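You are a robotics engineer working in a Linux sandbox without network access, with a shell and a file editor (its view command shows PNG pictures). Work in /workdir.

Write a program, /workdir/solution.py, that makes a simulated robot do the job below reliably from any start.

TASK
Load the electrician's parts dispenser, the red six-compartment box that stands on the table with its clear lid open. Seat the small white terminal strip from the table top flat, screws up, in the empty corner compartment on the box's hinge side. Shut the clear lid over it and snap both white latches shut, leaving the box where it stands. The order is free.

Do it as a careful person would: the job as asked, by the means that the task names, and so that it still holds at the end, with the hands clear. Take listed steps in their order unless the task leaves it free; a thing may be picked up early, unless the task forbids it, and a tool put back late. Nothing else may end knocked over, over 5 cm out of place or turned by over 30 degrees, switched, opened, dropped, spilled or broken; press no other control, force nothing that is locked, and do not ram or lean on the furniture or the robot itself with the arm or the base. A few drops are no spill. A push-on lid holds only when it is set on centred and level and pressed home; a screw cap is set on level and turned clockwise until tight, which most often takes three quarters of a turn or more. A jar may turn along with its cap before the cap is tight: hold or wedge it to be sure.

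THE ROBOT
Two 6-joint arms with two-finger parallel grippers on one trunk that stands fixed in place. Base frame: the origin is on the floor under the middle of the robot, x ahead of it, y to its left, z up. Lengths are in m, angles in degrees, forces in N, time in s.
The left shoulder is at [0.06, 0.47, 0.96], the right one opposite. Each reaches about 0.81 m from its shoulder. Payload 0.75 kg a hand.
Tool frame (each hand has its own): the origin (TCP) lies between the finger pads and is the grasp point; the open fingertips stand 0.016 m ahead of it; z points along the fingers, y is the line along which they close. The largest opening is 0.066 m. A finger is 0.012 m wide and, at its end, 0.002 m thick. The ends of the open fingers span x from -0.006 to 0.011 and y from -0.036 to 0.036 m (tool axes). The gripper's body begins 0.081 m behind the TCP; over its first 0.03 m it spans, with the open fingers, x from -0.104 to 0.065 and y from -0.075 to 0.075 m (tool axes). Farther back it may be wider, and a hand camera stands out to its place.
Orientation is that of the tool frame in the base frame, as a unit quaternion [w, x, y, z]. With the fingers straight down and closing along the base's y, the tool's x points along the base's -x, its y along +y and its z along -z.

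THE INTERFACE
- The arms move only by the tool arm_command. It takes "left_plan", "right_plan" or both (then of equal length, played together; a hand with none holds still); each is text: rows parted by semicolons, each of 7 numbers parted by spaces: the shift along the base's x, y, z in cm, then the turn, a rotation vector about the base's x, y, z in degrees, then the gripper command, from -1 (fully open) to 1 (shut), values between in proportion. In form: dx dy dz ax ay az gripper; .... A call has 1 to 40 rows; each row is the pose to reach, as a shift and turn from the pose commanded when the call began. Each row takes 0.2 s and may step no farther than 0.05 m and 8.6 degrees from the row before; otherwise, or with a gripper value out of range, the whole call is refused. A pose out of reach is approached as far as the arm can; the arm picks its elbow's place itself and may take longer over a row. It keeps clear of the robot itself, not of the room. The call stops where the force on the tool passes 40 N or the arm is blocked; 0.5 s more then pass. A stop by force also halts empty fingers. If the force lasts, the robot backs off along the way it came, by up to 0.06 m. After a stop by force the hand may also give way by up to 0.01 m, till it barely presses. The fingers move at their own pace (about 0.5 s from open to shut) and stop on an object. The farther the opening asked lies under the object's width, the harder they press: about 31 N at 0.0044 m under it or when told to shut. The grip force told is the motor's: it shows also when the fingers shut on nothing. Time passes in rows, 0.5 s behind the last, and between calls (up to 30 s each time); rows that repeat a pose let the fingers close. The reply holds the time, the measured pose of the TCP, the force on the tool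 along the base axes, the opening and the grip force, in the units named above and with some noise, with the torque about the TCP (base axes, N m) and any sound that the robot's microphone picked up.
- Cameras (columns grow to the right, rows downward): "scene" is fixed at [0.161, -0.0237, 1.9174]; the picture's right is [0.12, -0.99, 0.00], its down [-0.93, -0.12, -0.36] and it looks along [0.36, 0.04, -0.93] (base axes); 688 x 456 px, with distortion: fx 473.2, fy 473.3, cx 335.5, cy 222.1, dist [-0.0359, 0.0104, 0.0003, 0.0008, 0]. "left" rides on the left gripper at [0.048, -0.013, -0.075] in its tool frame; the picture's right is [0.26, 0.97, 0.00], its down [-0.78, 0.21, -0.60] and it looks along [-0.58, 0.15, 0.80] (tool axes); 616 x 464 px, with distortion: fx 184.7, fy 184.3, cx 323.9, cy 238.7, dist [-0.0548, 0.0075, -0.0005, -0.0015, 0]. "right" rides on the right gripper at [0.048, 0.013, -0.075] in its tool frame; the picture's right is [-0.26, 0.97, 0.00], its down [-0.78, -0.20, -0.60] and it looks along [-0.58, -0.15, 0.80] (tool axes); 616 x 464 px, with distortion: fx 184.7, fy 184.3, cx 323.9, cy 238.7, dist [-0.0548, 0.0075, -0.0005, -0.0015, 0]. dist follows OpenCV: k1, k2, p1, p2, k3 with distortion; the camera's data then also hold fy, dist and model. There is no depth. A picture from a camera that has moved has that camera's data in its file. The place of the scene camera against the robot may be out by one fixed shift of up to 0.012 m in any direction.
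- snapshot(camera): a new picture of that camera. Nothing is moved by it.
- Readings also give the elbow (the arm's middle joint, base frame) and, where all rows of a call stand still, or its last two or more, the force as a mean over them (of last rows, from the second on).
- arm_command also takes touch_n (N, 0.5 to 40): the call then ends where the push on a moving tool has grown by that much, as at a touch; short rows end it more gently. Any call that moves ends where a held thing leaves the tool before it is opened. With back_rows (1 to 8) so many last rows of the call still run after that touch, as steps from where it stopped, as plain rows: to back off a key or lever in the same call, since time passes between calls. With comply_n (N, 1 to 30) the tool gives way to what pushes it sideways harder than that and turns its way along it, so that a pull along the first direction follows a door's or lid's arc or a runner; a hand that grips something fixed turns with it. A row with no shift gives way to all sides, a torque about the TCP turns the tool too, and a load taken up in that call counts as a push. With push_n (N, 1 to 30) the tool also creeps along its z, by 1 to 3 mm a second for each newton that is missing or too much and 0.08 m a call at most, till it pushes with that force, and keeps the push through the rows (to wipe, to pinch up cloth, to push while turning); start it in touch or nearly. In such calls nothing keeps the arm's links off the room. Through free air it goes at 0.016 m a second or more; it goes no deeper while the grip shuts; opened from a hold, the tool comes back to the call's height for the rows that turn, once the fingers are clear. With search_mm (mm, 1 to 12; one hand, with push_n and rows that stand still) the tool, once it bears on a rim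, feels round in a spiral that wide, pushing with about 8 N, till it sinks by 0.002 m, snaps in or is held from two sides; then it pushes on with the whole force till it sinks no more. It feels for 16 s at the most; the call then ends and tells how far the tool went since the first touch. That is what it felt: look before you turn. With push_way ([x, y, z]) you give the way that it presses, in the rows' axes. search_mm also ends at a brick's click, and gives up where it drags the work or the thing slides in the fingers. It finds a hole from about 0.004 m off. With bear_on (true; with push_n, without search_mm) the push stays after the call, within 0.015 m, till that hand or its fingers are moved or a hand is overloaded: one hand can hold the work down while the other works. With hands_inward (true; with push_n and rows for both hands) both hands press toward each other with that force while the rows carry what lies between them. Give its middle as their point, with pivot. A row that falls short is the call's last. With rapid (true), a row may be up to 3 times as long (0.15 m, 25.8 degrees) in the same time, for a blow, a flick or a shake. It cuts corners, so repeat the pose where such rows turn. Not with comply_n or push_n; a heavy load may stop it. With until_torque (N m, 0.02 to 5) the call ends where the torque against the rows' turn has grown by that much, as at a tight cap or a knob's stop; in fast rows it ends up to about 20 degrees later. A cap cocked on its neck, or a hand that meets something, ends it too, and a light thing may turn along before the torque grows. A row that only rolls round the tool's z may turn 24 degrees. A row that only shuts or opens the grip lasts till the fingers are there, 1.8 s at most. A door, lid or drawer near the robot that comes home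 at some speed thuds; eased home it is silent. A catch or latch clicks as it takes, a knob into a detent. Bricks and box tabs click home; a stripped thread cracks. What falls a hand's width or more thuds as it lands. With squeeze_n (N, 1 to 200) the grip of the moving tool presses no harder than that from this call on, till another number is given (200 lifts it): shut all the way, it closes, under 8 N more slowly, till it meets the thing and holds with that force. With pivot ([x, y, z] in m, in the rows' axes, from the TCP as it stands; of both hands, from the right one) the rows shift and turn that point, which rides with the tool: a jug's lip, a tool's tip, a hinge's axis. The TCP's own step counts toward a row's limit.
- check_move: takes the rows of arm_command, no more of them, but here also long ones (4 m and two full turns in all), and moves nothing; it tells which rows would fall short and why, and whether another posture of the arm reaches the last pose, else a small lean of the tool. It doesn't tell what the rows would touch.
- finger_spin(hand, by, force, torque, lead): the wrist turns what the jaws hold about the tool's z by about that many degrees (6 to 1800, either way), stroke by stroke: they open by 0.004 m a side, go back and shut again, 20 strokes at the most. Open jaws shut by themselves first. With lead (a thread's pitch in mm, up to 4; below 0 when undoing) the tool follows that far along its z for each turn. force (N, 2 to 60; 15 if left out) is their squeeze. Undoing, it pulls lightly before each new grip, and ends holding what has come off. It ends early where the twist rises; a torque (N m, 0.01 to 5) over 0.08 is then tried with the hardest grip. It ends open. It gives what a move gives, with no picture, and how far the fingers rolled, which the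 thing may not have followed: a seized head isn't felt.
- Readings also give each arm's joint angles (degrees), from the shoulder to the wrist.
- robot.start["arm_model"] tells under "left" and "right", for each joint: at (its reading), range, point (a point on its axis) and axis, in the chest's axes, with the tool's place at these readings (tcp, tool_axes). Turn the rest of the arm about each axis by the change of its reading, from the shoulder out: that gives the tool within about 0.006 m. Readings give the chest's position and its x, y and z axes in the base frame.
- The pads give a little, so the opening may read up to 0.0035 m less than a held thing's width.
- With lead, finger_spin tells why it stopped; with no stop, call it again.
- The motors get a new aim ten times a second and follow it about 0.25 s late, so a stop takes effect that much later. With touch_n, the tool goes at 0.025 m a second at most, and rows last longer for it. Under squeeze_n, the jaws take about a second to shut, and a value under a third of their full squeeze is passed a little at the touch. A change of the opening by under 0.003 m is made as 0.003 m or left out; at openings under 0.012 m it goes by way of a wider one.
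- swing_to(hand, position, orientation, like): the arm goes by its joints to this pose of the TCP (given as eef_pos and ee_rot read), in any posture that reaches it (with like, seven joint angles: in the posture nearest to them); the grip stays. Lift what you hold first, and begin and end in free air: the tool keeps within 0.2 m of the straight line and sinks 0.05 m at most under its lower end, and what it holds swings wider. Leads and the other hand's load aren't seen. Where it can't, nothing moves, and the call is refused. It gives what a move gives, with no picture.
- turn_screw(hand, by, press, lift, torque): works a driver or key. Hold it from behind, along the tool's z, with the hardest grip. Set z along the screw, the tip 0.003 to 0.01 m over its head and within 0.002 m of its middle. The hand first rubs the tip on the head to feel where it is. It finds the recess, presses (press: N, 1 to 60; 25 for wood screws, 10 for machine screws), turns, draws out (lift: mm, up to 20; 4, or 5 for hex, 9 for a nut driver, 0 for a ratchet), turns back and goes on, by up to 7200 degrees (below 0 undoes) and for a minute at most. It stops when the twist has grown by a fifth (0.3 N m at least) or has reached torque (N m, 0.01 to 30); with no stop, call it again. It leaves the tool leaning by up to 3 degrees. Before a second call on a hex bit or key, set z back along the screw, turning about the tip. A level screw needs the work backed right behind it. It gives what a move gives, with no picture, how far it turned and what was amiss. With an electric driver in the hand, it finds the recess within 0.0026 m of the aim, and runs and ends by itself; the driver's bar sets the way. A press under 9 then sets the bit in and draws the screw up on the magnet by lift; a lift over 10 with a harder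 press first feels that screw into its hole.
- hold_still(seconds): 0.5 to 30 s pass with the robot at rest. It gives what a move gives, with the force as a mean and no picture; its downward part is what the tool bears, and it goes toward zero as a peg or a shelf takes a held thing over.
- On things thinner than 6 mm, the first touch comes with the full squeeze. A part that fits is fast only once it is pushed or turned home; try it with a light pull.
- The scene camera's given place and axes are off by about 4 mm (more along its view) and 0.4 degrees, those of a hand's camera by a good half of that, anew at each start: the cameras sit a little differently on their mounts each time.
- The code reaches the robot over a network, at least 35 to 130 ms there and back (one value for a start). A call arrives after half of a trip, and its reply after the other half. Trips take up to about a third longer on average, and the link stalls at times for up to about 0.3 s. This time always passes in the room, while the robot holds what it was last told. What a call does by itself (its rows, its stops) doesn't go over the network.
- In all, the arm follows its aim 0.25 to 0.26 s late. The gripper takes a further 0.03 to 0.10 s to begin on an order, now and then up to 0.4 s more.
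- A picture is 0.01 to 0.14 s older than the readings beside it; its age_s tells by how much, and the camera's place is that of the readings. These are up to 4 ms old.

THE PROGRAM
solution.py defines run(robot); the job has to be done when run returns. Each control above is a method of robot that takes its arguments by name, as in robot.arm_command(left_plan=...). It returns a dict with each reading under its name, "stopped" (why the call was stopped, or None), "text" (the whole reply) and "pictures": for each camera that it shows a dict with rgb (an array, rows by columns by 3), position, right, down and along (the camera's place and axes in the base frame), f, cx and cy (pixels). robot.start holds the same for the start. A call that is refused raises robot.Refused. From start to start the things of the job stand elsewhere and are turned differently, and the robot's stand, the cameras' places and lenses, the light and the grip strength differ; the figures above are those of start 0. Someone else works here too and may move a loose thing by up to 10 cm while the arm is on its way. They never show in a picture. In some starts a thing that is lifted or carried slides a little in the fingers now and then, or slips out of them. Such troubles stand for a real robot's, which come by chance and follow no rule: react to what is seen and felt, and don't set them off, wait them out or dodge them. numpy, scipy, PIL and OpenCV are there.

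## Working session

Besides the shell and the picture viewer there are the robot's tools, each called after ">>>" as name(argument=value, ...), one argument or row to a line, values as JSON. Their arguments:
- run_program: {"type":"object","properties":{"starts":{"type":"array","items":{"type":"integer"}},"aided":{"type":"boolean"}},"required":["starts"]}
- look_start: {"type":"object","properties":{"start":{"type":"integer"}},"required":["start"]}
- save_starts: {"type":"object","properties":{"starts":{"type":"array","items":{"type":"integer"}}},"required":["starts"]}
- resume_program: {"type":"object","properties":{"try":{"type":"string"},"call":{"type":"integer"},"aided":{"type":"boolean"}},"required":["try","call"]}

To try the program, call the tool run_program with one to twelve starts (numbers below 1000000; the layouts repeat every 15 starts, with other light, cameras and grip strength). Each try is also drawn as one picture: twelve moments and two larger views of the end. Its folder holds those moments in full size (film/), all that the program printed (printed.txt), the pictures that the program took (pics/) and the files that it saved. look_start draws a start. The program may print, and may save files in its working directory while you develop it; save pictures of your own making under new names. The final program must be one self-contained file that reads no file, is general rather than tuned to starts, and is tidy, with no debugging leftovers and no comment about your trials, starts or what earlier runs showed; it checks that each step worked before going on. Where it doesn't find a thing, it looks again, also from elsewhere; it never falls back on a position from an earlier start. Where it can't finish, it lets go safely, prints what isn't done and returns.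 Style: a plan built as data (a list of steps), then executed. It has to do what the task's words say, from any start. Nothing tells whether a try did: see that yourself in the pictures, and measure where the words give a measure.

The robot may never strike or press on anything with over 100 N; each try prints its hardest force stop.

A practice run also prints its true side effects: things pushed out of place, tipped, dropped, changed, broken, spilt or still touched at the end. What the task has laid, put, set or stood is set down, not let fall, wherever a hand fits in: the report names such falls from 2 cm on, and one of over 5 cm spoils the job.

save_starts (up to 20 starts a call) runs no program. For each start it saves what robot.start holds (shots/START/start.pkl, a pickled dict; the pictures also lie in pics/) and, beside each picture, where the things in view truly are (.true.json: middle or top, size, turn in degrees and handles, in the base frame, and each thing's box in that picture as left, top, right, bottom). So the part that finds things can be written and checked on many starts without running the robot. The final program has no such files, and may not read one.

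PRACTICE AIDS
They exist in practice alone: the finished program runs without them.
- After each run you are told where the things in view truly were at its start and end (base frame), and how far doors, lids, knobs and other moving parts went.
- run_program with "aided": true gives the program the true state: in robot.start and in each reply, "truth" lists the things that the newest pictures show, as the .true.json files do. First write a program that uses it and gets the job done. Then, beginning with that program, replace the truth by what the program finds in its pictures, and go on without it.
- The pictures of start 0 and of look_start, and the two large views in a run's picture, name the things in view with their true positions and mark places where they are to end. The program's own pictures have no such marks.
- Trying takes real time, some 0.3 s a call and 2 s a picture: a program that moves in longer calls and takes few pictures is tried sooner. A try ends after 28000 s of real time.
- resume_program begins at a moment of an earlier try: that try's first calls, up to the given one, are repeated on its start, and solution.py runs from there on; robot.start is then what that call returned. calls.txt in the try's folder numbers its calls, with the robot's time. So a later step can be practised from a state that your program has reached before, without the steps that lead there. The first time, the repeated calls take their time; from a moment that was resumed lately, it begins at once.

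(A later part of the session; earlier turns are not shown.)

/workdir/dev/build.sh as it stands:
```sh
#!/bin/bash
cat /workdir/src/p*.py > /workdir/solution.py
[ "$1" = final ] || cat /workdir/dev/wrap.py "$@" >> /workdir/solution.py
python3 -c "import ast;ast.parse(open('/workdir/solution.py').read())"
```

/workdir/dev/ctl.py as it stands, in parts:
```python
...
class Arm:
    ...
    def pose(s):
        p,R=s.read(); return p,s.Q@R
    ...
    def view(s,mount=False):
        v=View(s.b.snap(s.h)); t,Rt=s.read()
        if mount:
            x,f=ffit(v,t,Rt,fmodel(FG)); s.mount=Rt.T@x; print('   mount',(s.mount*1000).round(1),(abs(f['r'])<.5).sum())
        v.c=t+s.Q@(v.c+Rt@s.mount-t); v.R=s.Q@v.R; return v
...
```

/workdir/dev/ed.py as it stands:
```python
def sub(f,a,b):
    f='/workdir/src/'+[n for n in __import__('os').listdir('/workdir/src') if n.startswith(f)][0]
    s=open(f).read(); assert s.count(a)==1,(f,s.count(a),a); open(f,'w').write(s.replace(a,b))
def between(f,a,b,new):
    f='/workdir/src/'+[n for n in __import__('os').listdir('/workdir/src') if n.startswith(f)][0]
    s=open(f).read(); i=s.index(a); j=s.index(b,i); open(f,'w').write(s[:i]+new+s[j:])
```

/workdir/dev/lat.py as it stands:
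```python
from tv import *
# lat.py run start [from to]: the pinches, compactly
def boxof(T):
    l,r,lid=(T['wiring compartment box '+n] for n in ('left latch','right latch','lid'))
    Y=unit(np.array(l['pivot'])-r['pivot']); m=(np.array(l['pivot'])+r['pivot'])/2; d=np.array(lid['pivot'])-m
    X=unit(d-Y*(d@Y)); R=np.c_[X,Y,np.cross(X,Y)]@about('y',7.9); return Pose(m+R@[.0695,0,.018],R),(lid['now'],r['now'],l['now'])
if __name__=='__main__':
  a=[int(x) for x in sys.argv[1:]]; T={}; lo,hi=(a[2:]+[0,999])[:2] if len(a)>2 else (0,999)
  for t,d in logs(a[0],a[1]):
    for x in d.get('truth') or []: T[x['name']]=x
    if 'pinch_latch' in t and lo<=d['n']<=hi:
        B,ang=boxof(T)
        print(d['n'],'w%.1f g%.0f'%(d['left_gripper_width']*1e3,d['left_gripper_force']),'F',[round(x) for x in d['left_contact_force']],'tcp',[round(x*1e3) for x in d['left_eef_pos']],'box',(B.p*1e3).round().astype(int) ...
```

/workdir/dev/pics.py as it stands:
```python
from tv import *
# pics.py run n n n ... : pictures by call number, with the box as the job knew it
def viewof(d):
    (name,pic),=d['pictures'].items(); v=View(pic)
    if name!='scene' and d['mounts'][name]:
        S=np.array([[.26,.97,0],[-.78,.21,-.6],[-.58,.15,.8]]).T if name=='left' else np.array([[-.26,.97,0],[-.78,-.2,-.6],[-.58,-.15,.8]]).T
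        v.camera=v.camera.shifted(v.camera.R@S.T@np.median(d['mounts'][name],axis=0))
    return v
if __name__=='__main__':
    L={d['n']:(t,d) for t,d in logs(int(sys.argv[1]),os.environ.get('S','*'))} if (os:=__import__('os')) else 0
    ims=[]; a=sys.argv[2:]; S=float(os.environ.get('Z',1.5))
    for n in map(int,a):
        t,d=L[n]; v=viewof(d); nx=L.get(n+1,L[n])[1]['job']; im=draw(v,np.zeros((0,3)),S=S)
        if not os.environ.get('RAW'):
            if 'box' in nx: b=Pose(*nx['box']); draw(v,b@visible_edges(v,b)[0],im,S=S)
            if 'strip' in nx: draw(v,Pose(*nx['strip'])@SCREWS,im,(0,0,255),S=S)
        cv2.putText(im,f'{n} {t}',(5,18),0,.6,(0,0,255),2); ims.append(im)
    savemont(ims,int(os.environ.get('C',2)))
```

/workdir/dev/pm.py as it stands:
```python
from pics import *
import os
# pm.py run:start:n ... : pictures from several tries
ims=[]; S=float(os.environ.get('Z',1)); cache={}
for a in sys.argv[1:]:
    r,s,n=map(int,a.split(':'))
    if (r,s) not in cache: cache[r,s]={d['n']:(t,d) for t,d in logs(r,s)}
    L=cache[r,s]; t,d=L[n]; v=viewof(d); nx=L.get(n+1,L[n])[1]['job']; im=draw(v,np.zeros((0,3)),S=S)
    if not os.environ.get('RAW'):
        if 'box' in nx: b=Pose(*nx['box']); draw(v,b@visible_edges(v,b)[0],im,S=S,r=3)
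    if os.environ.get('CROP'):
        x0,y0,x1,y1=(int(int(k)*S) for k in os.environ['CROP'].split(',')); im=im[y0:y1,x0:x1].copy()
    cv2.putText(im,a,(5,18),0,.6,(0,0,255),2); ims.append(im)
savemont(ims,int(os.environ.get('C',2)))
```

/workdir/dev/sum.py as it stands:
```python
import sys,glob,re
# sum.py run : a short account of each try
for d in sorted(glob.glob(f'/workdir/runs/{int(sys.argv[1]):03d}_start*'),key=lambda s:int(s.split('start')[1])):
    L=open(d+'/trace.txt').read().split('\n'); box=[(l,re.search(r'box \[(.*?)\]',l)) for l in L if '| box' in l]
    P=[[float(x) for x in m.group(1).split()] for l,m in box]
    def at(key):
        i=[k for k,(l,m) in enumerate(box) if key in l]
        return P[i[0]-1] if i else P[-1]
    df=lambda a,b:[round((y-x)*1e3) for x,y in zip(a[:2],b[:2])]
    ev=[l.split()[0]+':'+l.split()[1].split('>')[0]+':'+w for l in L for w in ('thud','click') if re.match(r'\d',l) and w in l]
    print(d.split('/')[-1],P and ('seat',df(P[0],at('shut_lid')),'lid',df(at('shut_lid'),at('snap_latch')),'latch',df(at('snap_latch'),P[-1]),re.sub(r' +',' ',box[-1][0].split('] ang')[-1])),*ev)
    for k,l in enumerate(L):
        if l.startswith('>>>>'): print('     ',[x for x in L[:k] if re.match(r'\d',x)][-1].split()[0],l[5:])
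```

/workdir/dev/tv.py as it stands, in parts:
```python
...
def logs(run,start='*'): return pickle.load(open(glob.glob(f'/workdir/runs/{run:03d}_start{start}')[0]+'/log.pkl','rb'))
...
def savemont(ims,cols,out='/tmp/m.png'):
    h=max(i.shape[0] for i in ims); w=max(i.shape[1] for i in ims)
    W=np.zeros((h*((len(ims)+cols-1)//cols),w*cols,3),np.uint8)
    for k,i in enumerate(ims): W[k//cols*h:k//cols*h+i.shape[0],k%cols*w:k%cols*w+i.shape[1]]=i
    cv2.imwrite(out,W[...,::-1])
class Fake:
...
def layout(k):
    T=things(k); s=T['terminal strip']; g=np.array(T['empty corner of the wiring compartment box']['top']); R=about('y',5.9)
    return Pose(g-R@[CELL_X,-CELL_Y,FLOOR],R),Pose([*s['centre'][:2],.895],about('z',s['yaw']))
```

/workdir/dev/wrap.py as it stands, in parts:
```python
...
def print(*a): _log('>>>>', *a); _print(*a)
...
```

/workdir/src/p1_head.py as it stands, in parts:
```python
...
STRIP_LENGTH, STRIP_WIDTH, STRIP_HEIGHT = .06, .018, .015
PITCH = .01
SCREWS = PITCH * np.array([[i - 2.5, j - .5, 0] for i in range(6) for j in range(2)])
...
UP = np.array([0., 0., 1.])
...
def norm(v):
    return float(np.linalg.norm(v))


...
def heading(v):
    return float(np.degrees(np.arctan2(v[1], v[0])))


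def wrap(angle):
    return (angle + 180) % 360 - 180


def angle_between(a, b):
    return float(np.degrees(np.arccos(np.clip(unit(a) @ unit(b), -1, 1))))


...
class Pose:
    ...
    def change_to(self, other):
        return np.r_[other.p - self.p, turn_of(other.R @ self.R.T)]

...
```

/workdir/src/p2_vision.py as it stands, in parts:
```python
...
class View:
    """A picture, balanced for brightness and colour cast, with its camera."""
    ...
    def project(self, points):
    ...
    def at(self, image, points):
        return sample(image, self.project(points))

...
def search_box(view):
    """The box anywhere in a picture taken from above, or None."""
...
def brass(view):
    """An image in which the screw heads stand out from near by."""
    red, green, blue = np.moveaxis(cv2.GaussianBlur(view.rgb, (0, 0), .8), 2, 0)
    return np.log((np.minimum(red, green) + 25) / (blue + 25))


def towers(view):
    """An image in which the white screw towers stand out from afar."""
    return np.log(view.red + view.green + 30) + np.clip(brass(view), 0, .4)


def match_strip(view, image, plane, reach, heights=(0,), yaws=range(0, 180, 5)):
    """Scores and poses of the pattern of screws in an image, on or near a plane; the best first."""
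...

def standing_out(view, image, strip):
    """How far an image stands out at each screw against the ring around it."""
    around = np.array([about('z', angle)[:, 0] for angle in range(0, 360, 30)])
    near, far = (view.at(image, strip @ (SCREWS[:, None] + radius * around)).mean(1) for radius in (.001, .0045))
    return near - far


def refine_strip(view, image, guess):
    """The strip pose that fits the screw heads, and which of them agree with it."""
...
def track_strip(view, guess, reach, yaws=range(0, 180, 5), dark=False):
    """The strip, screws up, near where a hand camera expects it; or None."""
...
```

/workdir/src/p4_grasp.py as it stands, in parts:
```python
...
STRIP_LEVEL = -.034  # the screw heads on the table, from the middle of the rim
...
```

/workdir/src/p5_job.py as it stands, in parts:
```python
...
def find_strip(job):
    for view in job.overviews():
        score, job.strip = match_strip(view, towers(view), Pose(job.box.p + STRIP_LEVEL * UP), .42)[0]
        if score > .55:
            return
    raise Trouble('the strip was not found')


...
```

>>> run_program(
  starts=[9,0,11,12],
  aided=true,
)

```text
start 9: the program ran to its end; ended at 249 s after 191 calls; force stops 0; side effects: none; picture: runs/023_start9/film.png
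truly, at the start (base frame, m): terminal strip middle [0.492, -0.152, 0.887], turned -125.0 degrees; empty corner of the wiring compartment box top [0.566, 0.009, 0.888], turned -90.0 degrees; wiring compartment box lid middle [0.62, 0.074, 0.995], turned to 91.9 degrees (shut 0.0, open 92.0); wiring compartment box left latch middle [0.448, 0.135, 0.928], turned to 45.5 degrees (shut 0.0, open 80.0); wiring compartment box right latch middle [0.449, 0.011, 0.928], turned to 45.3 degrees (shut 0.0, open 80.0); voltage pen switch middle [0.448, 0.272, 0.903], slid to 0.0 (shut 0.0, open 0.01); voltage pen middle [0.46, 0.231, 0.889], turned -74.0 degrees; cartridge fuse middle [0.498, 0.076, 0.899], turned -87.0 degrees; wire connector middle [0.503, 0.005, 0.9], turned -97.0 degrees; wiring compartment box middle [0.533, 0.074, 0.908], turned -90.0 degrees; cartridge fuse middle [0.567, 0.136, 0.892], turned -88.0 degrees; wire connector middle [0.567, 0.07, 0.893], turned -86.0 degrees
truly, at the end (base frame, m): terminal strip middle [0.577, -0.007, 0.892], turned -27.0 degrees; empty corner of the wiring compartment box top [0.576, -0.002, 0.885], turned -86.0 degrees; wiring compartment box lid middle [0.537, 0.06, 0.929], turned to -0.0 degrees (shut 0.0, open 92.0); wiring compartment box left latch middle [0.459, 0.117, 0.928], turned to 0.0 degrees (shut 0.0, open 80.0); wiring compartment box right latch middle [0.467, -0.007, 0.924], turned to 0.0 degrees (shut 0.0, open 80.0); voltage pen switch middle [0.442, 0.271, 0.92], slid to 0.0 (shut 0.0, open 0.01); voltage pen middle [0.454, 0.233, 0.898], turned -73.0 degrees; cartridge fuse middle [0.503, 0.061, 0.892], turned -82.0 degrees; wiring compartment box middle [0.538, 0.061, 0.904], turned -86.0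 degrees; wire connector middle [0.511, -0.011, 0.891], turned -94.0 degrees; cartridge fuse middle [0.569, 0.126, 0.894], turned -84.0 degrees
truly, parts that move: wiring compartment box lid turns from 0 (shut) to 92 (open) degrees: 91.9 at the start, -0 to 92 on the way, -0 at the end; wiring compartment box left latch turns from 0 (shut) to 80 (open) degrees: 45.5 at the start, -0 to 45.7 on the way, 0 at the end; wiring compartment box right latch turns from 0 (shut) to 80 (open) degrees: 45.3 at the start, -0 to 45.4 on the way, 0 at the end; voltage pen switch slides from 0 (shut) to 10 (open) mm: 0 at the start, 0 to 0 on the way, 0 at the end; pipe bender lever turns from 0 (shut) to 100 (open) degrees: 0 at the start, 0 to 0 on the way, 0 at the end; cross-line laser switch slides from 0 (shut) to 24 (open) mm: 0 at the start, 0 to 0 on the way, 0 at the end; socket parts drawer slides from 0 (shut) to 372 (open) mm: 0 at the start, 0 to 0 on the way, 0 at the end; last length of the pipe in the bender turns from 0 (shut) to 30 (open) degrees: 0 at the start, 0 to 0 on the way, 0 at the end
Done: the strip is seated, the lid is shut and both latches have clicked.

start 0: the program ran to its end; ended at 216 s after 165 calls; force stops 0; side effects: none; picture: runs/023_start0/film.png
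truly, at the start (base frame, m): terminal strip middle [0.432, -0.13, 0.887], turned -64.0 degrees; empty corner of the wiring compartment box top [0.616, 0.059, 0.888], turned -90.0 degrees; wiring compartment box lid middle [0.67, 0.124, 0.995], turned to 91.9 degrees (shut 0.0, open 92.0); wiring compartment box left latch middle [0.498, 0.185, 0.928], turned to 45.5 degrees (shut 0.0, open 80.0); wiring compartment box right latch middle [0.499, 0.061, 0.928], turned to 45.3 degrees (shut 0.0, open 80.0); voltage pen switch middle [0.498, 0.322, 0.903], slid to 0.0 (shut 0.0, open 0.01); voltage pen middle [0.51, 0.281, 0.889], turned -74.0 degrees; cartridge fuse middle [0.548, 0.126, 0.899], turned -87.0 degrees; wire connector middle [0.553, 0.055, 0.9], turned -97.0 degrees; wiring compartment box middle [0.583, 0.124, 0.908], turned -90.0 degrees; cartridge fuse middle [0.617, 0.186, 0.892], turned -88.0 degrees; wire connector middle [0.617, 0.12, 0.893], turned -86.0 degrees
truly, at the end (base frame, m): terminal strip middle [0.623, 0.052, 0.893], turned -33.0 degrees; empty corner of the wiring compartment box top [0.625, 0.06, 0.886], turned -88.0 degrees; wiring compartment box lid middle [0.588, 0.121, 0.931], turned to -0.0 degrees (shut 0.0, open 92.0); wiring compartment box left latch middle [0.511, 0.18, 0.931], turned to 0.0 degrees (shut 0.0, open 80.0); wiring compartment box right latch middle [0.516, 0.057, 0.924], turned to 0.0 degrees (shut 0.0, open 80.0); voltage pen switch middle [0.495, 0.329, 0.908], slid to 0.0 (shut 0.0, open 0.01); voltage pen middle [0.507, 0.288, 0.892], turned -74.0 degrees; cartridge fuse middle [0.555, 0.123, 0.894], turned -85.0 degrees; wiring compartment box middle [0.589, 0.123, 0.906], turned -88.0 degrees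; wire connector middle [0.558, 0.05, 0.891], turned -95.0 degrees; cartridge fuse middle [0.621, 0.187, 0.898], turned -84.0 degrees; wire connector middle [0.622, 0.119, 0.895], turned -84.0 degrees
truly, parts that move: wiring compartment box lid turns from 0 (shut) to 92 (open) degrees: 91.9 at the start, -0 to 92 on the way, -0 at the end; wiring compartment box left latch turns from 0 (shut) to 80 (open) degrees: 45.5 at the start, -0 to 45.7 on the way, 0 at the end; wiring compartment box right latch turns from 0 (shut) to 80 (open) degrees: 45.3 at the start, -0 to 45.4 on the way, 0 at the end; voltage pen switch slides from 0 (shut) to 10 (open) mm: 0 at the start, 0 to 0 on the way, 0 at the end; cross-line laser switch slides from 0 (shut) to 24 (open) mm: 0 at the start, 0 to 0 on the way, 0 at the end; socket parts drawer slides from 0 (shut) to 372 (open) mm: 0 at the start, 0 to 0 on the way, 0 at the end; pipe bender lever turns from 0 (shut) to 100 (open) degrees: 0 at the start, 0 to 0 on the way, 0 at the end; last length of the pipe in the bender turns from 0 (shut) to 30 (open) degrees: 0 at the start, 0 to 0 on the way, 0 at the end
Done: the strip is seated, the lid is shut and both latches have clicked.

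start 11: the program ran to its end; ended at 316 s after 211 calls; force stops 0; side effects: none; picture: runs/023_start11/film.png
truly, at the start (base frame, m): terminal strip middle [0.498, -0.091, 0.887], turned 152.0 degrees; empty corner of the wiring compartment box top [0.566, 0.059, 0.888], turned -90.0 degrees; wiring compartment box lid middle [0.62, 0.124, 0.995], turned to 91.9 degrees (shut 0.0, open 92.0); wiring compartment box left latch middle [0.448, 0.185, 0.928], turned to 45.5 degrees (shut 0.0, open 80.0); wiring compartment box right latch middle [0.449, 0.061, 0.928], turned to 45.3 degrees (shut 0.0, open 80.0); voltage pen switch middle [0.448, 0.322, 0.903], slid to 0.0 (shut 0.0, open 0.01); voltage pen middle [0.46, 0.281, 0.889], turned -74.0 degrees; cartridge fuse middle [0.498, 0.126, 0.899], turned -87.0 degrees; wiring compartment box middle [0.533, 0.124, 0.908], turned -90.0 degrees; wire connector middle [0.503, 0.055, 0.9], turned -97.0 degrees; cartridge fuse middle [0.567, 0.186, 0.892], turned -88.0 degrees; wire connector middle [0.567, 0.12, 0.893], turned -86.0 degrees
truly, at the end (base frame, m): terminal strip middle [0.571, 0.044, 0.893], turned 147.0 degrees; empty corner of the wiring compartment box top [0.571, 0.052, 0.886], turned -89.0 degrees; wiring compartment box lid middle [0.534, 0.114, 0.93], turned to -0.0 degrees (shut 0.0, open 92.0); wiring compartment box left latch middle [0.459, 0.174, 0.93], turned to 0.0 degrees (shut 0.0, open 80.0); wiring compartment box right latch middle [0.462, 0.05, 0.924], turned to 0.0 degrees (shut 0.0, open 80.0); voltage pen switch middle [0.449, 0.324, 0.915], slid to 0.0 (shut 0.0, open 0.01); voltage pen middle [0.459, 0.283, 0.895], turned -76.0 degrees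; cartridge fuse middle [0.501, 0.117, 0.893], turned -86.0 degrees; wiring compartment box middle [0.536, 0.115, 0.906], turned -89.0 degrees; wire connector middle [0.507, 0.045, 0.891], turned -96.0 degrees; cartridge fuse middle [0.57, 0.178, 0.896], turned -87.0 degrees; wire connector middle [0.57, 0.111, 0.894], turned -85.0 degrees
truly, parts that move: wiring compartment box lid turns from 0 (shut) to 92 (open) degrees: 91.9 at the start, -0 to 92 on the way, -0 at the end; wiring compartment box left latch turns from 0 (shut) to 80 (open) degrees: 45.5 at the start, -0 to 45.8 on the way, 0 at the end; wiring compartment box right latch turns from 0 (shut) to 80 (open) degrees: 45.3 at the start, -0 to 45.6 on the way, 0 at the end; voltage pen switch slides from 0 (shut) to 10 (open) mm: 0 at the start, 0 to 0 on the way, 0 at the end; pipe bender lever turns from 0 (shut) to 100 (open) degrees: 0 at the start, 0 to 0 on the way, 0 at the end; cross-line laser switch slides from 0 (shut) to 24 (open) mm: 0 at the start, 0 to 0 on the way, 0 at the end; socket parts drawer slides from 0 (shut) to 372 (open) mm: 0 at the start, 0 to 0 on the way, 0 at the end; last length of the pipe in the bender turns from 0 (shut) to 30 (open) degrees: 0 at the start, 0 to 0 on the way, 0 at the end
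Could not lay the strip ready: the strip is not where it was.
Could not seat the strip: the strip has moved in the fingers.
Done: the strip is seated, the lid is shut and both latches have clicked.

start 12: the program ran to its end; ended at 228 s after 167 calls; force stops 0; side effects: none; picture: runs/023_start12/film.png
truly, at the start (base frame, m): terminal strip middle [0.425, 0.014, 0.887], turned 173.0 degrees; empty corner of the wiring compartment box top [0.616, 0.109, 0.888], turned -90.0 degrees; wiring compartment box lid middle [0.67, 0.174, 0.995], turned to 91.9 degrees (shut 0.0, open 92.0); wiring compartment box left latch middle [0.498, 0.235, 0.928], turned to 45.5 degrees (shut 0.0, open 80.0); wiring compartment box right latch middle [0.499, 0.111, 0.928], turned to 45.3 degrees (shut 0.0, open 80.0); cartridge fuse middle [0.548, 0.176, 0.899], turned -87.0 degrees; voltage pen switch middle [0.498, 0.372, 0.903], slid to 0.0 (shut 0.0, open 0.01); voltage pen middle [0.51, 0.331, 0.889], turned -74.0 degrees; wire connector middle [0.553, 0.105, 0.9], turned -97.0 degrees; wiring compartment box middle [0.583, 0.174, 0.908], turned -90.0 degrees
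truly, at the end (base frame, m): terminal strip middle [0.621, 0.1, 0.893], turned 144.0 degrees; empty corner of the wiring compartment box top [0.622, 0.106, 0.886], turned -89.0 degrees; wiring compartment box lid middle [0.586, 0.168, 0.931], turned to -0.0 degrees (shut 0.0, open 92.0); wiring compartment box left latch middle [0.51, 0.229, 0.931], turned to 0.0 degrees (shut 0.0, open 80.0); wiring compartment box right latch middle [0.512, 0.105, 0.924], turned to 0.0 degrees (shut 0.0, open 80.0); voltage pen switch middle [0.496, 0.373, 0.908], slid to 0.0 (shut 0.0, open 0.01); voltage pen middle [0.508, 0.333, 0.892], turned -73.0 degrees; cartridge fuse middle [0.553, 0.171, 0.894], turned -86.0 degrees; wire connector middle [0.555, 0.096, 0.891], turned -103.0 degrees; wiring compartment box middle [0.587, 0.17, 0.907], turned -89.0 degrees
truly, parts that move: wiring compartment box lid turns from 0 (shut) to 92 (open) degrees: 91.9 at the start, -0 to 92 on the way, -0 at the end; wiring compartment box left latch turns from 0 (shut) to 80 (open) degrees: 45.5 at the start, -0 to 45.7 on the way, 0 at the end; wiring compartment box right latch turns from 0 (shut) to 80 (open) degrees: 45.3 at the start, -0 to 45.4 on the way, 0 at the end; voltage pen switch slides from 0 (shut) to 10 (open) mm: 0 at the start, 0 to 0 on the way, 0 at the end; cross-line laser switch slides from 0 (shut) to 24 (open) mm: 0 at the start, 0 to 0 on the way, 0 at the end; socket parts drawer slides from 0 (shut) to 372 (open) mm: 0 at the start, 0 to 0 on the way, 0 at the end; pipe bender lever turns from 0 (shut) to 100 (open) degrees: 0 at the start, 0 to 0 on the way, 0 at the end; last length of the pipe in the bender turns from 0 (shut) to 30 (open) degrees: 0 at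 the start, 0 to 0 on the way, 0 at the end
Done: the strip is seated, the lid is shut and both latches have clicked.
```

```bash
cd /workdir/dev; python3 sum.py 23 | grep -v Done | sed 's/ strip \[[^]]*\]//'; for s in 9 0 11 12; do python3 lat.py 23 $s | grep -B2 -A2 click | cut -d' ' -f1-7,12- | tr -d ',' | sed 's/^/ /' | head -$([ $s = 9 ] && echo 11 || echo 3); done; grep -n -B7 ">>>> Could" ../runs/023_start11/trace.txt | sed 's/  */ /g' | cut -c1-250
```

```text
023_start0 ('seat', [0, 2], 'lid', [-4, -4], 'latch', [7, 1], ' -0.0,0.0,0.0 inbox [ 31. -73. -30.] y-33.0 t3') 110:shut_lid:thud 132:snap_latch:click 156:snap_latch:click
023_start9 ('seat', [2, 1], 'lid', [-3, -7], 'latch', [4, -7], ' -0.0,0.0,0.0 inbox [ 34. -70. -30.] y-27.0 t2') 136:shut_lid:thud 157:snap_latch:click 182:snap_latch:click
023_start11 ('seat', [0, -1], 'lid', [-4, -3], 'latch', [4, -5], ' -0.0,0.0,0.0 inbox [ 33. -73. -30.] y147.0 t3') 158:shut_lid:thud 179:snap_latch:click 202:snap_latch:click
      22 Could not lay the strip ready: the strip is not where it was.
      61 Could not seat the strip: the strip has moved in the fingers.
023_start12 ('seat', [-2, 4], 'lid', [-4, -3], 'latch', [8, -6], ' -0.0,0.0,0.0 inbox [ 32. -70. -30.] y144.0 t3') 113:shut_lid:thud 134:snap_latch:click 158:snap_latch:click
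 155 w44.0 g4 F [-9 9 14] box [534 64 926] [2 0 2] ang 7 46  
 156 w43.6 g9 F [-9 9 17] box [534 64 926] [2 0 2] ang 5 46  
 157 w41.2 g10 F [-12 11 15] box [534 65 926] [2 0 2] ang 0 46 click 
 158 w44.8 g4 F [-10 10 16] box [535 65 926] [2 0 3] ang 0 46  
 159 w43.6 g0 F [-16 16 -1] box [535 64 926] [2 0 2] ang 0 46  
 --
 180 w43.2 g15 F [-9 5 15] box [536 61 925] [2 1 4] ang 0 6  
 181 w41.6 g18 F [-12 6 17] box [536 62 925] [1 2 4] ang 0 6  
 182 w38.0 g19 F [-12 7 17] box [536 62 926] [1 2 4] ang 0 0 click 
 183 w41.2 g1 F [-7 2 19] box [536 61 925] [2 0 3] ang 0 0  
 184 w40.0 g0 F [-15 8 0] box [538 60 925] [2 0 3] ang 0 0  
 130 w41.5 g6 F [-16 7 16] box [582 119 927] [3 0 0] ang 7 46  
 131 w41.0 g13 F [-16 8 17] box [582 119 927] [3 0 0] ang 5 46  
 132 w38.2 g12 F [-17 9 18] box [582 120 927] [3 0 0] ang 0 46 click 
 177 w44.3 g3 F [-11 9 15] box [531 117 927] [3 0 0] ang 8 46  
 178 w43.0 g8 F [-14 10 17] box [531 117 927] [3 0 0] ang 6 46  
 179 w40.6 g12 F [-13 10 17] box [531 116 927] [3 0 -1] ang 0 46 click 
 132 w43.2 g2 F [-15 7 16] box [580 171 927] [3 0 0] ang 8 46  
 133 w42.6 g8 F [-14 7 16] box [580 171 927] [3 0 0] ang 6 46  
 134 w39.6 g10 F [-16 7 18] box [579 171 927] [3 0 -1] ang 0 46 click 
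30- miss [-0.5 1. 1.7 0.4 0.3 0.2] q [ 57. 42. 44. -30. 91. -101.]
31- track_box (([0.9,0.,-1.2,-0.2,-0.1,-0.1]),([167,101]),([-2.9,6.5,3.3])) 0.6s
32- track_strip (([0.1,-0.6,-0.8,-2.2,-0.7,-0.3]),np.int64(12),'inbox',([-34.6,-215.9,-44.4])) 1.7s
33-22 lay_strip_ready>shift_strip>take>follow r 40.6 [ 0.471 -0.0766 0.9421] w 0.04 0.1 Fz 4.8 | box [0.536 0.123 0.929] [0. 5.9 0. ] ang 91.9,45.5,45.3 strip [ 0.447 -0.019 0.887] inbox [ -84. -142. -51.] y150.0 t0
34- miss [ 1.1 -0.7 0. 0.2 -0.1 0. ] q [ 55. 45. 49. -32. 85. -99.]
35- track_box (([-0.7,0.7,0.8,-0.2,0.1,-0.]),([169,68]),([-3.1,6.6,3.3])) 0.5s
36- track_strip None 0.2s
37:>>>> Could not lay the strip ready: the strip is not where it was.
--
89- miss [-0.6 0.4 -3. 0.5 0.4 0.3] q [ 39. 39. 46. -1. 66. -172.]
90- track_strip (([0.2,0.,0.4,0.2,-1.5,0.2]),np.int64(10),'inbox',([2.5,-47.3,66.2])) 0.3s
91- track_box (([-0.5,0.5,-0.2,-0.3,-0.1,-0.2]),([113,24]),([-0.3,5.9,-0.7])) 0.3s
92-61 seat_strip>follow l 103.5 [0.5694 0.0617 0.9782] w 0.0168 32.5 Fz 1.1 | box [0.536 0.123 0.929] [0. 5.9 0. ] ang 91.9,45.5,45.3 strip [0.561 0.063 0.968] inbox [ 21. -60. 42.] y149.0 t15
93- miss [ 1. -1.3 3.5 -0.7 -0.4 -0.3] q [ 39. 44. 42. 0. 63. -173.]
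94- track_box (([0.8,0.3,0.3,0.2,0.1,0.]),([109,18]),([-0.1,6.,-0.7])) 0.5s
95- track_strip None 0.2s
96:>>>> Could not seat the strip: the strip has moved in the fingers.
```

```bash
cd /workdir/dev; RAW=1 Z=3 CROP=250,140,420,330 C=4 python3 pm.py 23:11:55 23:11:57 23:11:59 23:11:62; grep -A1 -E "^(52|54|56|58|61|63|64) " ../runs/023_start11/trace.txt | grep -o -E "^[0-9]+ |w [0-9.]+ [0-9.]+|inbox.*" | tr '\n' ' '
```

```text
54  w 0.0168 32.0 inbox [ -97. -136.  -25.] y150.0 t1 56  w 0.0168 31.7 inbox [-121. -127.   55.] y151.0 t0 58  w 0.0168 31.8 inbox [  2. -47.  65.] y150.0 t13 61  w 0.0168 32.5 inbox [ 21. -60.  42.] y149.0 t15 63  w 0.0168 32.2 inbox [  2. -47.  67.] y150.0 t14 64  w 0.0168 32.2 inbox [-122. -127.   56.] y150.0 t0 
```

View /tmp/m.png

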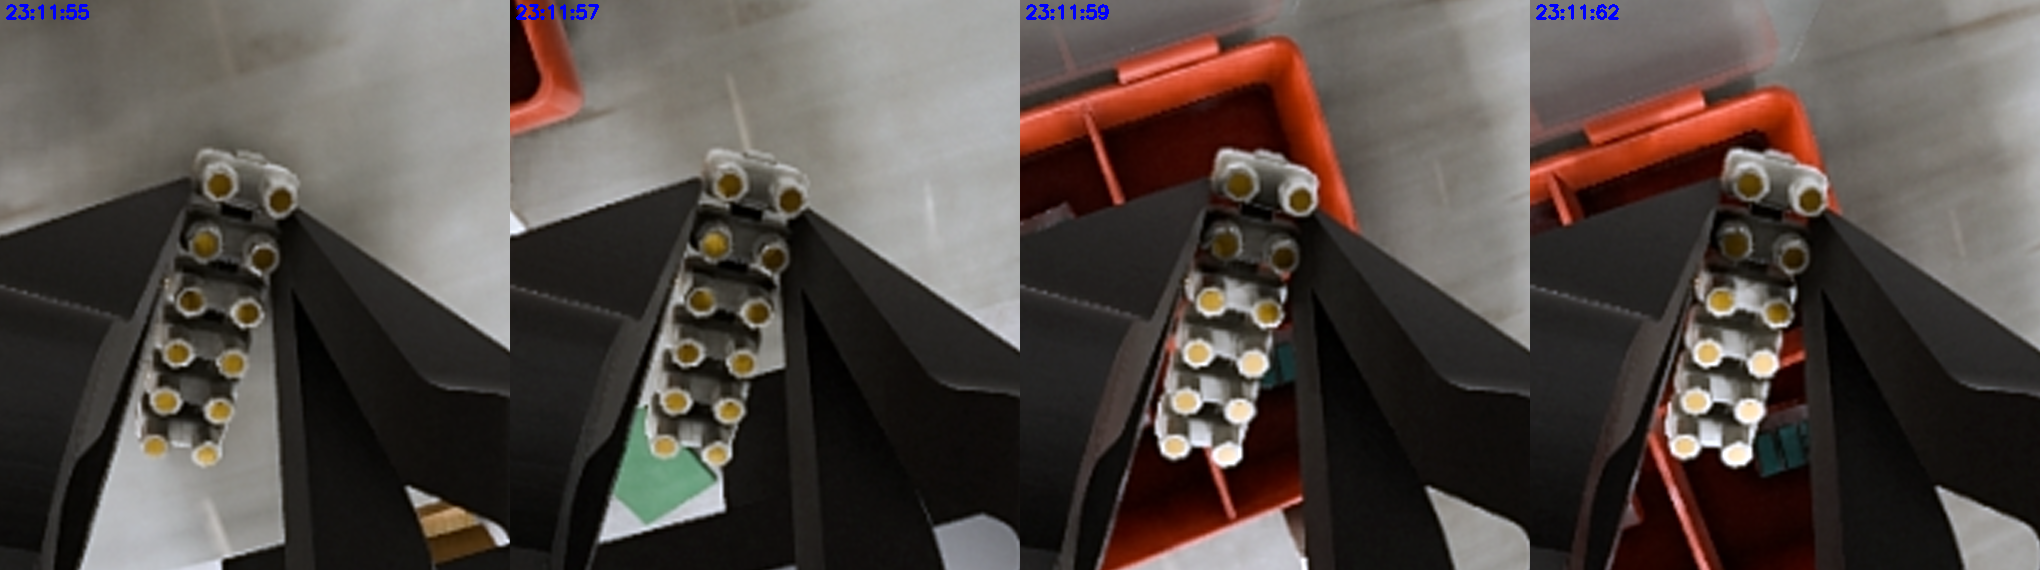

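```bash
cd /workdir/dev; cat > t26.py <<'E'
from pics import *
# replay all logged strip trackings in both modes
import collections
stat=collections.defaultdict(list)
for f in sorted(glob.glob('/workdir/runs/02[%s]_start*'%sys.argv[1])):
    r,s=int(f.split('/')[-1][:3]),int(f.split('start')[1])
    for t,d in logs(r,s):
        for name,a,res in d.get('calls',[])[:3]:
            if name!='track_strip' or not d.get('pictures') or a[1]>.02 or 'survey' in t: continue
            v=viewof(d); g=Pose(*a[0]); y=a[2] if len(a)>2 else range(0,180,5); out=[]
            if len(a)<3: continue
            for dark in (False,True):
                p=track_strip(v,g,a[1],y,dark); im=brass(v)+(np.log(cv2.GaussianBlur(v.green,(0,0),1)+20) if dark else 0)
                out.append((p,0 if p is None else refine_strip(v,im,p)[1].sum()))
            kind='hold' if a[1]==.01 else 'take'
            dd=None if None in (out[0][0],out[1][0]) else out[0][0].change_to(out[1][0])
            stat[kind].append((out[0][1],out[1][1],-1 if dd is None else norm(dd[:3])*1e3))
            if out[0][1]<10: print(r,s,d['n'],kind,out[0][1],out[1][1],None if dd is None else (dd*[1e3,1e3,1e3,1,1,1]).round(1))
for k,x in stat.items():
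    x=np.array(x); print(k,len(x),np.bincount(x[:,0].astype(int)),np.bincount(x[:,1].astype(int)),np.percentile(x[x[:,2]>=0,2],[50,90,99,100]).round(1))
E
time python3 t26.py 123
```

```text
21 3 29 take 9 12 [-6.5 -2.7  2.2 -5.5  0.4  1. ]
21 3 57 hold 0 0 None
21 6 61 take 9 11 [-0.1 -0.  -0.4  0.1 -1.5 -0.1]
22 10 66 hold 8 9 [-15.2  10.5  -8.   -4.1   0.9  -0.5]
23 11 23 take 0 0 None
23 11 62 hold 0 0 None
take 91 [ 1  0  0  0  0  0  0  0  0  2  0  3 85] [22  0  0  0  0  0  1  1  8 15 14 12 18] [ 0.9  5.6 14.1 17.8]
hold 135 [  2   0   0   0   0   0   0   0   1   0   2   4 126] [49  0  0  0  0  0  0  0 38 24 14 10] [ 0.8  2.   9.2 20.1]
real	1m53.766s
user	1m50.543s
sys	0m3.360s
```

```bash
cd /workdir/dev; cat > t27.py <<'E'
from pics import *
import collections, tv
def brass0(view):
    red, green, blue = np.moveaxis(cv2.GaussianBlur(view.rgb, (0, 0), .8), 2, 0)
    return np.log((np.minimum(red, green) + 25) / (blue + 25))
def brass1(view):
    red, green, blue = np.moveaxis(cv2.GaussianBlur(view.rgb, (0, 0), .8), 2, 0) + 25
    return np.log(np.minimum(red, green) / blue) * np.clip(3 - 1.3 * red / green, 0, 1)
def brass2(view):
    red, green, blue = np.moveaxis(cv2.GaussianBlur(view.rgb, (0, 0), .8), 2, 0) + 25
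    return np.log(np.minimum(red, green) / blue) * np.clip(3 - 1.3 * red / green, 0, 1) + np.maximum(green - 200, 0) / 300
F=[brass0,brass1,brass2]
stat=collections.defaultdict(list)
for f in sorted(glob.glob('/workdir/runs/02[%s]_start*'%sys.argv[1])):
    r,s=int(f.split('/')[-1][:3]),int(f.split('start')[1])
    for t,d in logs(r,s):
        for name,a,res in d.get('calls',[])[:3]:
            if name!='track_strip' or not d.get('pictures') or len(a)<3 or a[1]>.02: continue
            v=viewof(d); g=Pose(*a[0]); out=[]
            for b in F:
                tv.brass=b; p=track_strip(v,g,a[1],a[2]); out.append((p,0 if p is None else refine_strip(v,b(v),p)[1].sum()))
            kind='hold' if a[1]==.01 else 'take'
            dd=[-1 if p is None else round(norm((p.p-g.p))*1e3,1) for p,_ in out]
            stat[kind].append([o[1] for o in out]+dd)
            if min(o[1] for o in out)<10 or np.ptp(dd)>3: print(r,s,d['n'],kind,[int(o[1]) for o in out],dd)
for k,x in stat.items():
    x=np.array(x); print(k,len(x),x[:,:3].mean(0),np.percentile(x[:,3:],[50,90],axis=0).round(2).tolist())
E
time python3 t27.py 0123
```

```text
21 3 29 take [9, 9, 8] [8.4, 8.4, 27.8]
21 3 57 hold [0, 0, 0] [-1, -1, -1]
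21 6 61 take [9, 9, 12] [0.7, 0.7, 0.4]
21 7 27 take [12, 12, 10] [2.9, 2.9, 11.5]
22 10 66 hold [8, 12, 12] [20.1, 0.7, 0.9]
23 11 23 take [0, 0, 0] [-1, -1, -1]
23 11 62 hold [0, 12, 12] [-1, 0.7, 0.3]
take 91 [11.7692 11.7692 11.7253] [[1.4, 1.4, 1.4], [4.1, 4.1, 4.9]]
hold 135 [11.7333 11.8074 11.837 ] [[0.1, 0.1, 0.1], [1.3, 1.26, 1.26]]
real	3m1.257s
user	2m57.495s
sys	0m3.880s
```

```bash
cd /workdir/dev; python3 - <<'E'
from ed import *
between('p2','def brass(view)','def towers','''def brass(view):
    """An image in which the screw heads stand out from near by, and red plastic does not."""
    red, green, blue = np.moveaxis(cv2.GaussianBlur(view.rgb, (0, 0), .8), 2, 0) + 25
    return np.log(np.minimum(red, green) / blue) * np.clip(3 - 1.3 * red / green, 0, 1)


''')
E
cat > t28.py <<'E'
from pics import *
import tv
brass1=brass
def brass0(view):
    red, green, blue = np.moveaxis(cv2.GaussianBlur(view.rgb, (0, 0), .8), 2, 0)
    return np.log((np.minimum(red, green) + 25) / (blue + 25))
ims=[]
for f in sorted(glob.glob('/workdir/runs/02[%s]_start*'%sys.argv[1])):
    r,s=int(f.split('/')[-1][:3]),int(f.split('start')[1]); L=logs(r,s)
    for i,(t,d) in enumerate(L):
        c=[a for name,a,res in d.get('calls',[]) if name=='track_strip' and len(a)<3]
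        if not c or not d.get('pictures') or 'survey' in t: continue
        v=viewof(d); g=Pose(*c[0][0]); out=[]; box=Pose(*L[i+1][1]['job']['box'])
        for b in (brass0,brass1):
            tv.brass=b
            for dark in (False,True):
                p=track_strip(v,g,.015,dark=dark); im=b(v)+(np.log(cv2.GaussianBlur(v.green,(0,0),1)+20) if dark else 0)
                out.append('-' if p is None else '%d z%.0f s%.0f'%(refine_strip(v,im,p)[1].sum(),((p.p-g.p)@box.R)[2]*1e3,angle_between(p.R[:,2],box.R[:,2])))
        print(r,s,d['n'],out)
        x,y=v.project(g.p).astype(int); ims.append(cv2.resize(np.clip(v.rgb[max(y-45,0):y+45,x-40:x+40],0,255).astype(np.uint8),None,fx=3,fy=3,interpolation=cv2.INTER_CUBIC))
savemont(ims,7)
E
python3 t28.py 0123; cat > t29.py <<'E'
from tv import *
out=[]
for k in range(55):
    v=View(Fake(k).start['pictures']['scene']); b=search_box(v); B,S=layout(k)
    m=match_strip(v,towers(v),Pose(b.p+STRIP_LEVEL*UP),.42); sc,p=m[0]
    other=max([x for x,q in m if norm(q.p-p.p)>.05] or [0])
    out.append((sc,other,norm(((p.p-b.p)-(S.p-B.p))[:2])*1e3,abs(wrap(2*(heading(p.R[:,0])-heading(S.R[:,0])))/2)))
out=np.array(out); print(out.min(0).round(2),np.median(out,0).round(2),out.max(0).round(2))
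E
python3 t29.py
```

```text
21 2 89 ['11 z0 s4', '12 z0 s4', '12 z1 s2', '12 z0 s4']
21 6 128 ['12 z2 s1', '12 z0 s2', '12 z2 s1', '12 z0 s2']
21 7 154 ['12 z2 s2', '12 z1 s4', '12 z2 s2', '12 z1 s4']
22 0 86 ['12 z2 s1', '12 z0 s2', '12 z2 s0', '12 z0 s2']
22 10 90 ['12 z1 s2', '12 z1 s5', '12 z1 s1', '12 z1 s5']
22 4 123 ['11 z1 s4', '12 z-2 s4', '12 z1 s1', '12 z-2 s4']
22 8 110 ['10 z1 s2', '12 z-1 s5', '10 z1 s2', '12 z-1 s5']
22 9 96 ['12 z1 s1', '12 z1 s4', '12 z1 s1', '12 z1 s4']
23 0 86 ['12 z1 s1', '12 z0 s4', '12 z1 s1', '12 z0 s4']
23 11 134 ['12 z1 s0', '12 z-0 s6', '12 z1 s0', '12 z-0 s6']
23 12 89 ['11 z2 s5', '12 z-0 s4', '12 z2 s6', '12 z-0 s4']
23 9 112 ['12 z2 s2', '12 z0 s3', '12 z2 s2', '12 z0 s3']
[0.63 0.46 0.13 0.  ] [0.75 0.54 1.49 1.  ] [0.86 0.65 3.84 3.  ]
```

View /tmp/m.png

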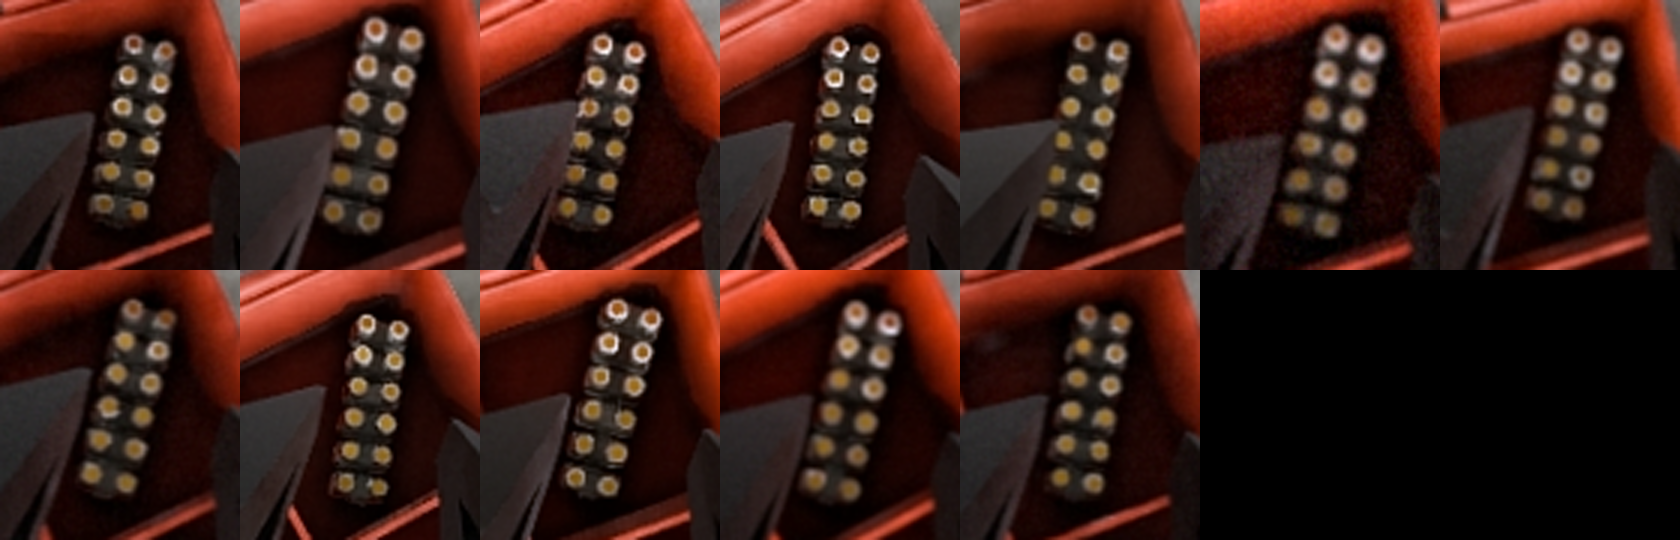

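```bash
cd /workdir/dev; cat > t29.py <<'E'
from tv import *
def clutter(view,pose):
    """The spread of colour on the table just around a strip."""
    ring=[[x,y,-STRIP_HEIGHT] for x in np.arange(-.048,.049,.003) for y in np.arange(-.03,.031,.003) if max(abs(x)-.042,abs(y)-.021)>0]
    c=np.log(np.stack([view.at(im,pose@ring) for im in (view.red,view.green,view.blue)],1)+30)
    return np.percentile(abs(c-np.median(c,0)).max(1),70)
out=[]; ims=[]
for k in range(55):
    v=View(Fake(k).start['pictures']['scene']); b=search_box(v); B,S=layout(k)
    m=match_strip(v,towers(v),Pose(b.p+STRIP_LEVEL*UP),.42); sc,p=m[0]
    o=[(x,q) for x,q in m if norm(q.p-p.p)>.05]
    out.append((sc,clutter(v,p),o[0][0],clutter(v,o[0][1]),sc-.5*clutter(v,p),max(x-.5*clutter(v,q) for x,q in o)))
    for s_,q in ((sc,p),o[0]):
        if (s_<.68 and q is p) or (s_>.58 and q is not p):
            x,y=v.project(q.p).astype(int); im=cv2.resize(np.clip(v.rgb[max(y-28,0):y+28,x-28:x+28],0,255).astype(np.uint8),None,fx=3,fy=3,interpolation=cv2.INTER_CUBIC); cv2.putText(im,'%d %s %.2f'%(k,'T' if q is p else 'F',s_),(2,14),0,.5,(0,0,255),2); ims.append(im)
out=np.array(out); print(out.min(0).round(2),np.median(out,0).round(2),out.max(0).round(2),(out[:,0]-out[:,2]).min(),(out[:,4]-out[:,5]).min()); savemont(ims,9)
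E
python3 t29.py
```

```text
[0.63 0.03 0.46 0.11 0.54 0.3 ] [0.75 0.11 0.54 0.53 0.7  0.39] [0.86 0.29 0.65 1.15 0.79 0.55] 0.09668093919754028 0.09773588180541992
```

View /tmp/m.png

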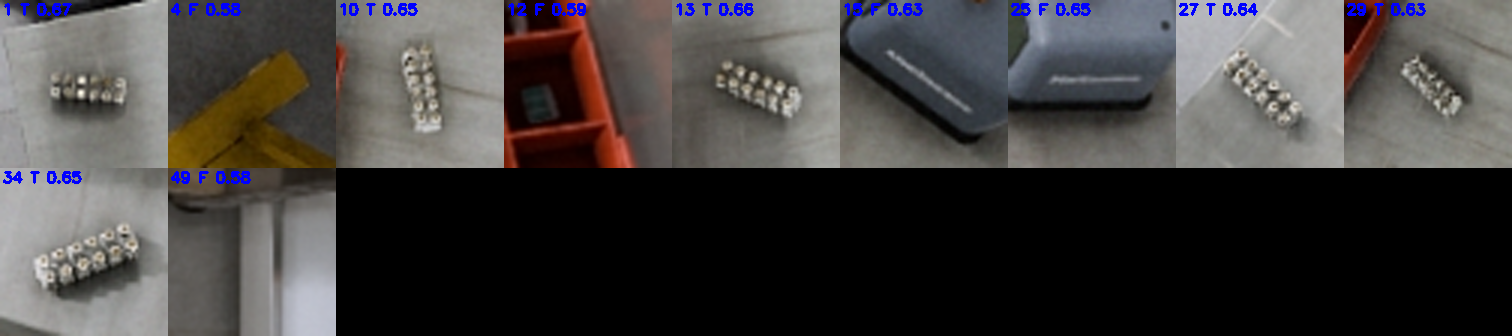

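```bash
cd /workdir/dev; cat > t29.py <<'E'
from tv import *
def ribs(view,image,strip):
    on,before,after=(view.at(image,strip@(SCREWS+[shift,0,0])) for shift in (0,-PITCH/2,PITCH/2))
    return np.median(on-(before+after)/2), np.mean(np.clip(on-np.maximum(before,after),-.05,.05))/.05
out=[]; F=[]
for k in range(55):
    v=View(Fake(k).start['pictures']['scene']); b=search_box(v); B,S=layout(k); im=towers(v)
    m=match_strip(v,im,Pose(b.p+STRIP_LEVEL*UP),.42); sc,p=m[0]
    o=[(x,*ribs(v,im,q)) for x,q in m if norm(q.p-p.p)>.05]; F+=o
    out.append((sc,*ribs(v,im,p),sc+.2*ribs(v,im,p)[1],max(x+.2*z for x,y,z in o)))
out=np.array(out); F=np.array(F); print(out.min(0).round(2),np.median(out,0).round(2),out.max(0).round(2),(out[:,3]-out[:,4]).min()); print(np.percentile(F,[50,90,99,100],axis=0).round(2), np.sort(out[:,3])[:6].round(2), np.sort(out[:,4])[-6:].round(2))
E
python3 t29.py
```

```text
[0.63 0.12 0.37 0.77 0.43] [0.75 0.37 0.98 0.93 0.51] [0.86 0.76 1.   1.06 0.65] 0.21375703811645508
[[ 0.4   0.01 -0.25]
 [ 0.49  0.05  0.02]
 [ 0.55  0.17  0.24]
 [ 0.65  0.28  0.53]] [0.77 0.77 0.78 0.81 0.81 0.84] [0.59 0.6  0.6  0.62 0.62 0.65]
```

```bash
cd /workdir/dev; python3 - <<'E'
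from ed import *
sub('p2','def standing_out(','''def search_strip(view, plane, reach):
    """The strip anywhere on a plane in a picture taken from above, or None."""
    image = towers(view)

    def merit(score, strip):
        on, before, after = (view.at(image, strip @ (SCREWS + [k * PITCH / 2, 0, 0])) for k in (0, -1, 1))
        return score + np.clip(4 * (on - np.maximum(before, after)), -.2, .2).mean()

    best = max(match_strip(view, image, plane, reach), key=lambda match: merit(*match))
    return best[1] if merit(*best) > .7 else None


def standing_out(''')
sub('p5','''        score, job.strip = match_strip(view, towers(view), Pose(job.box.p + STRIP_LEVEL * UP), .42)[0]
        if score > .55:
''','''        job.strip = search_strip(view, Pose(job.box.p + STRIP_LEVEL * UP), .42)
        if job.strip:
''')
E
./build.sh
```

```text
(no output)
```

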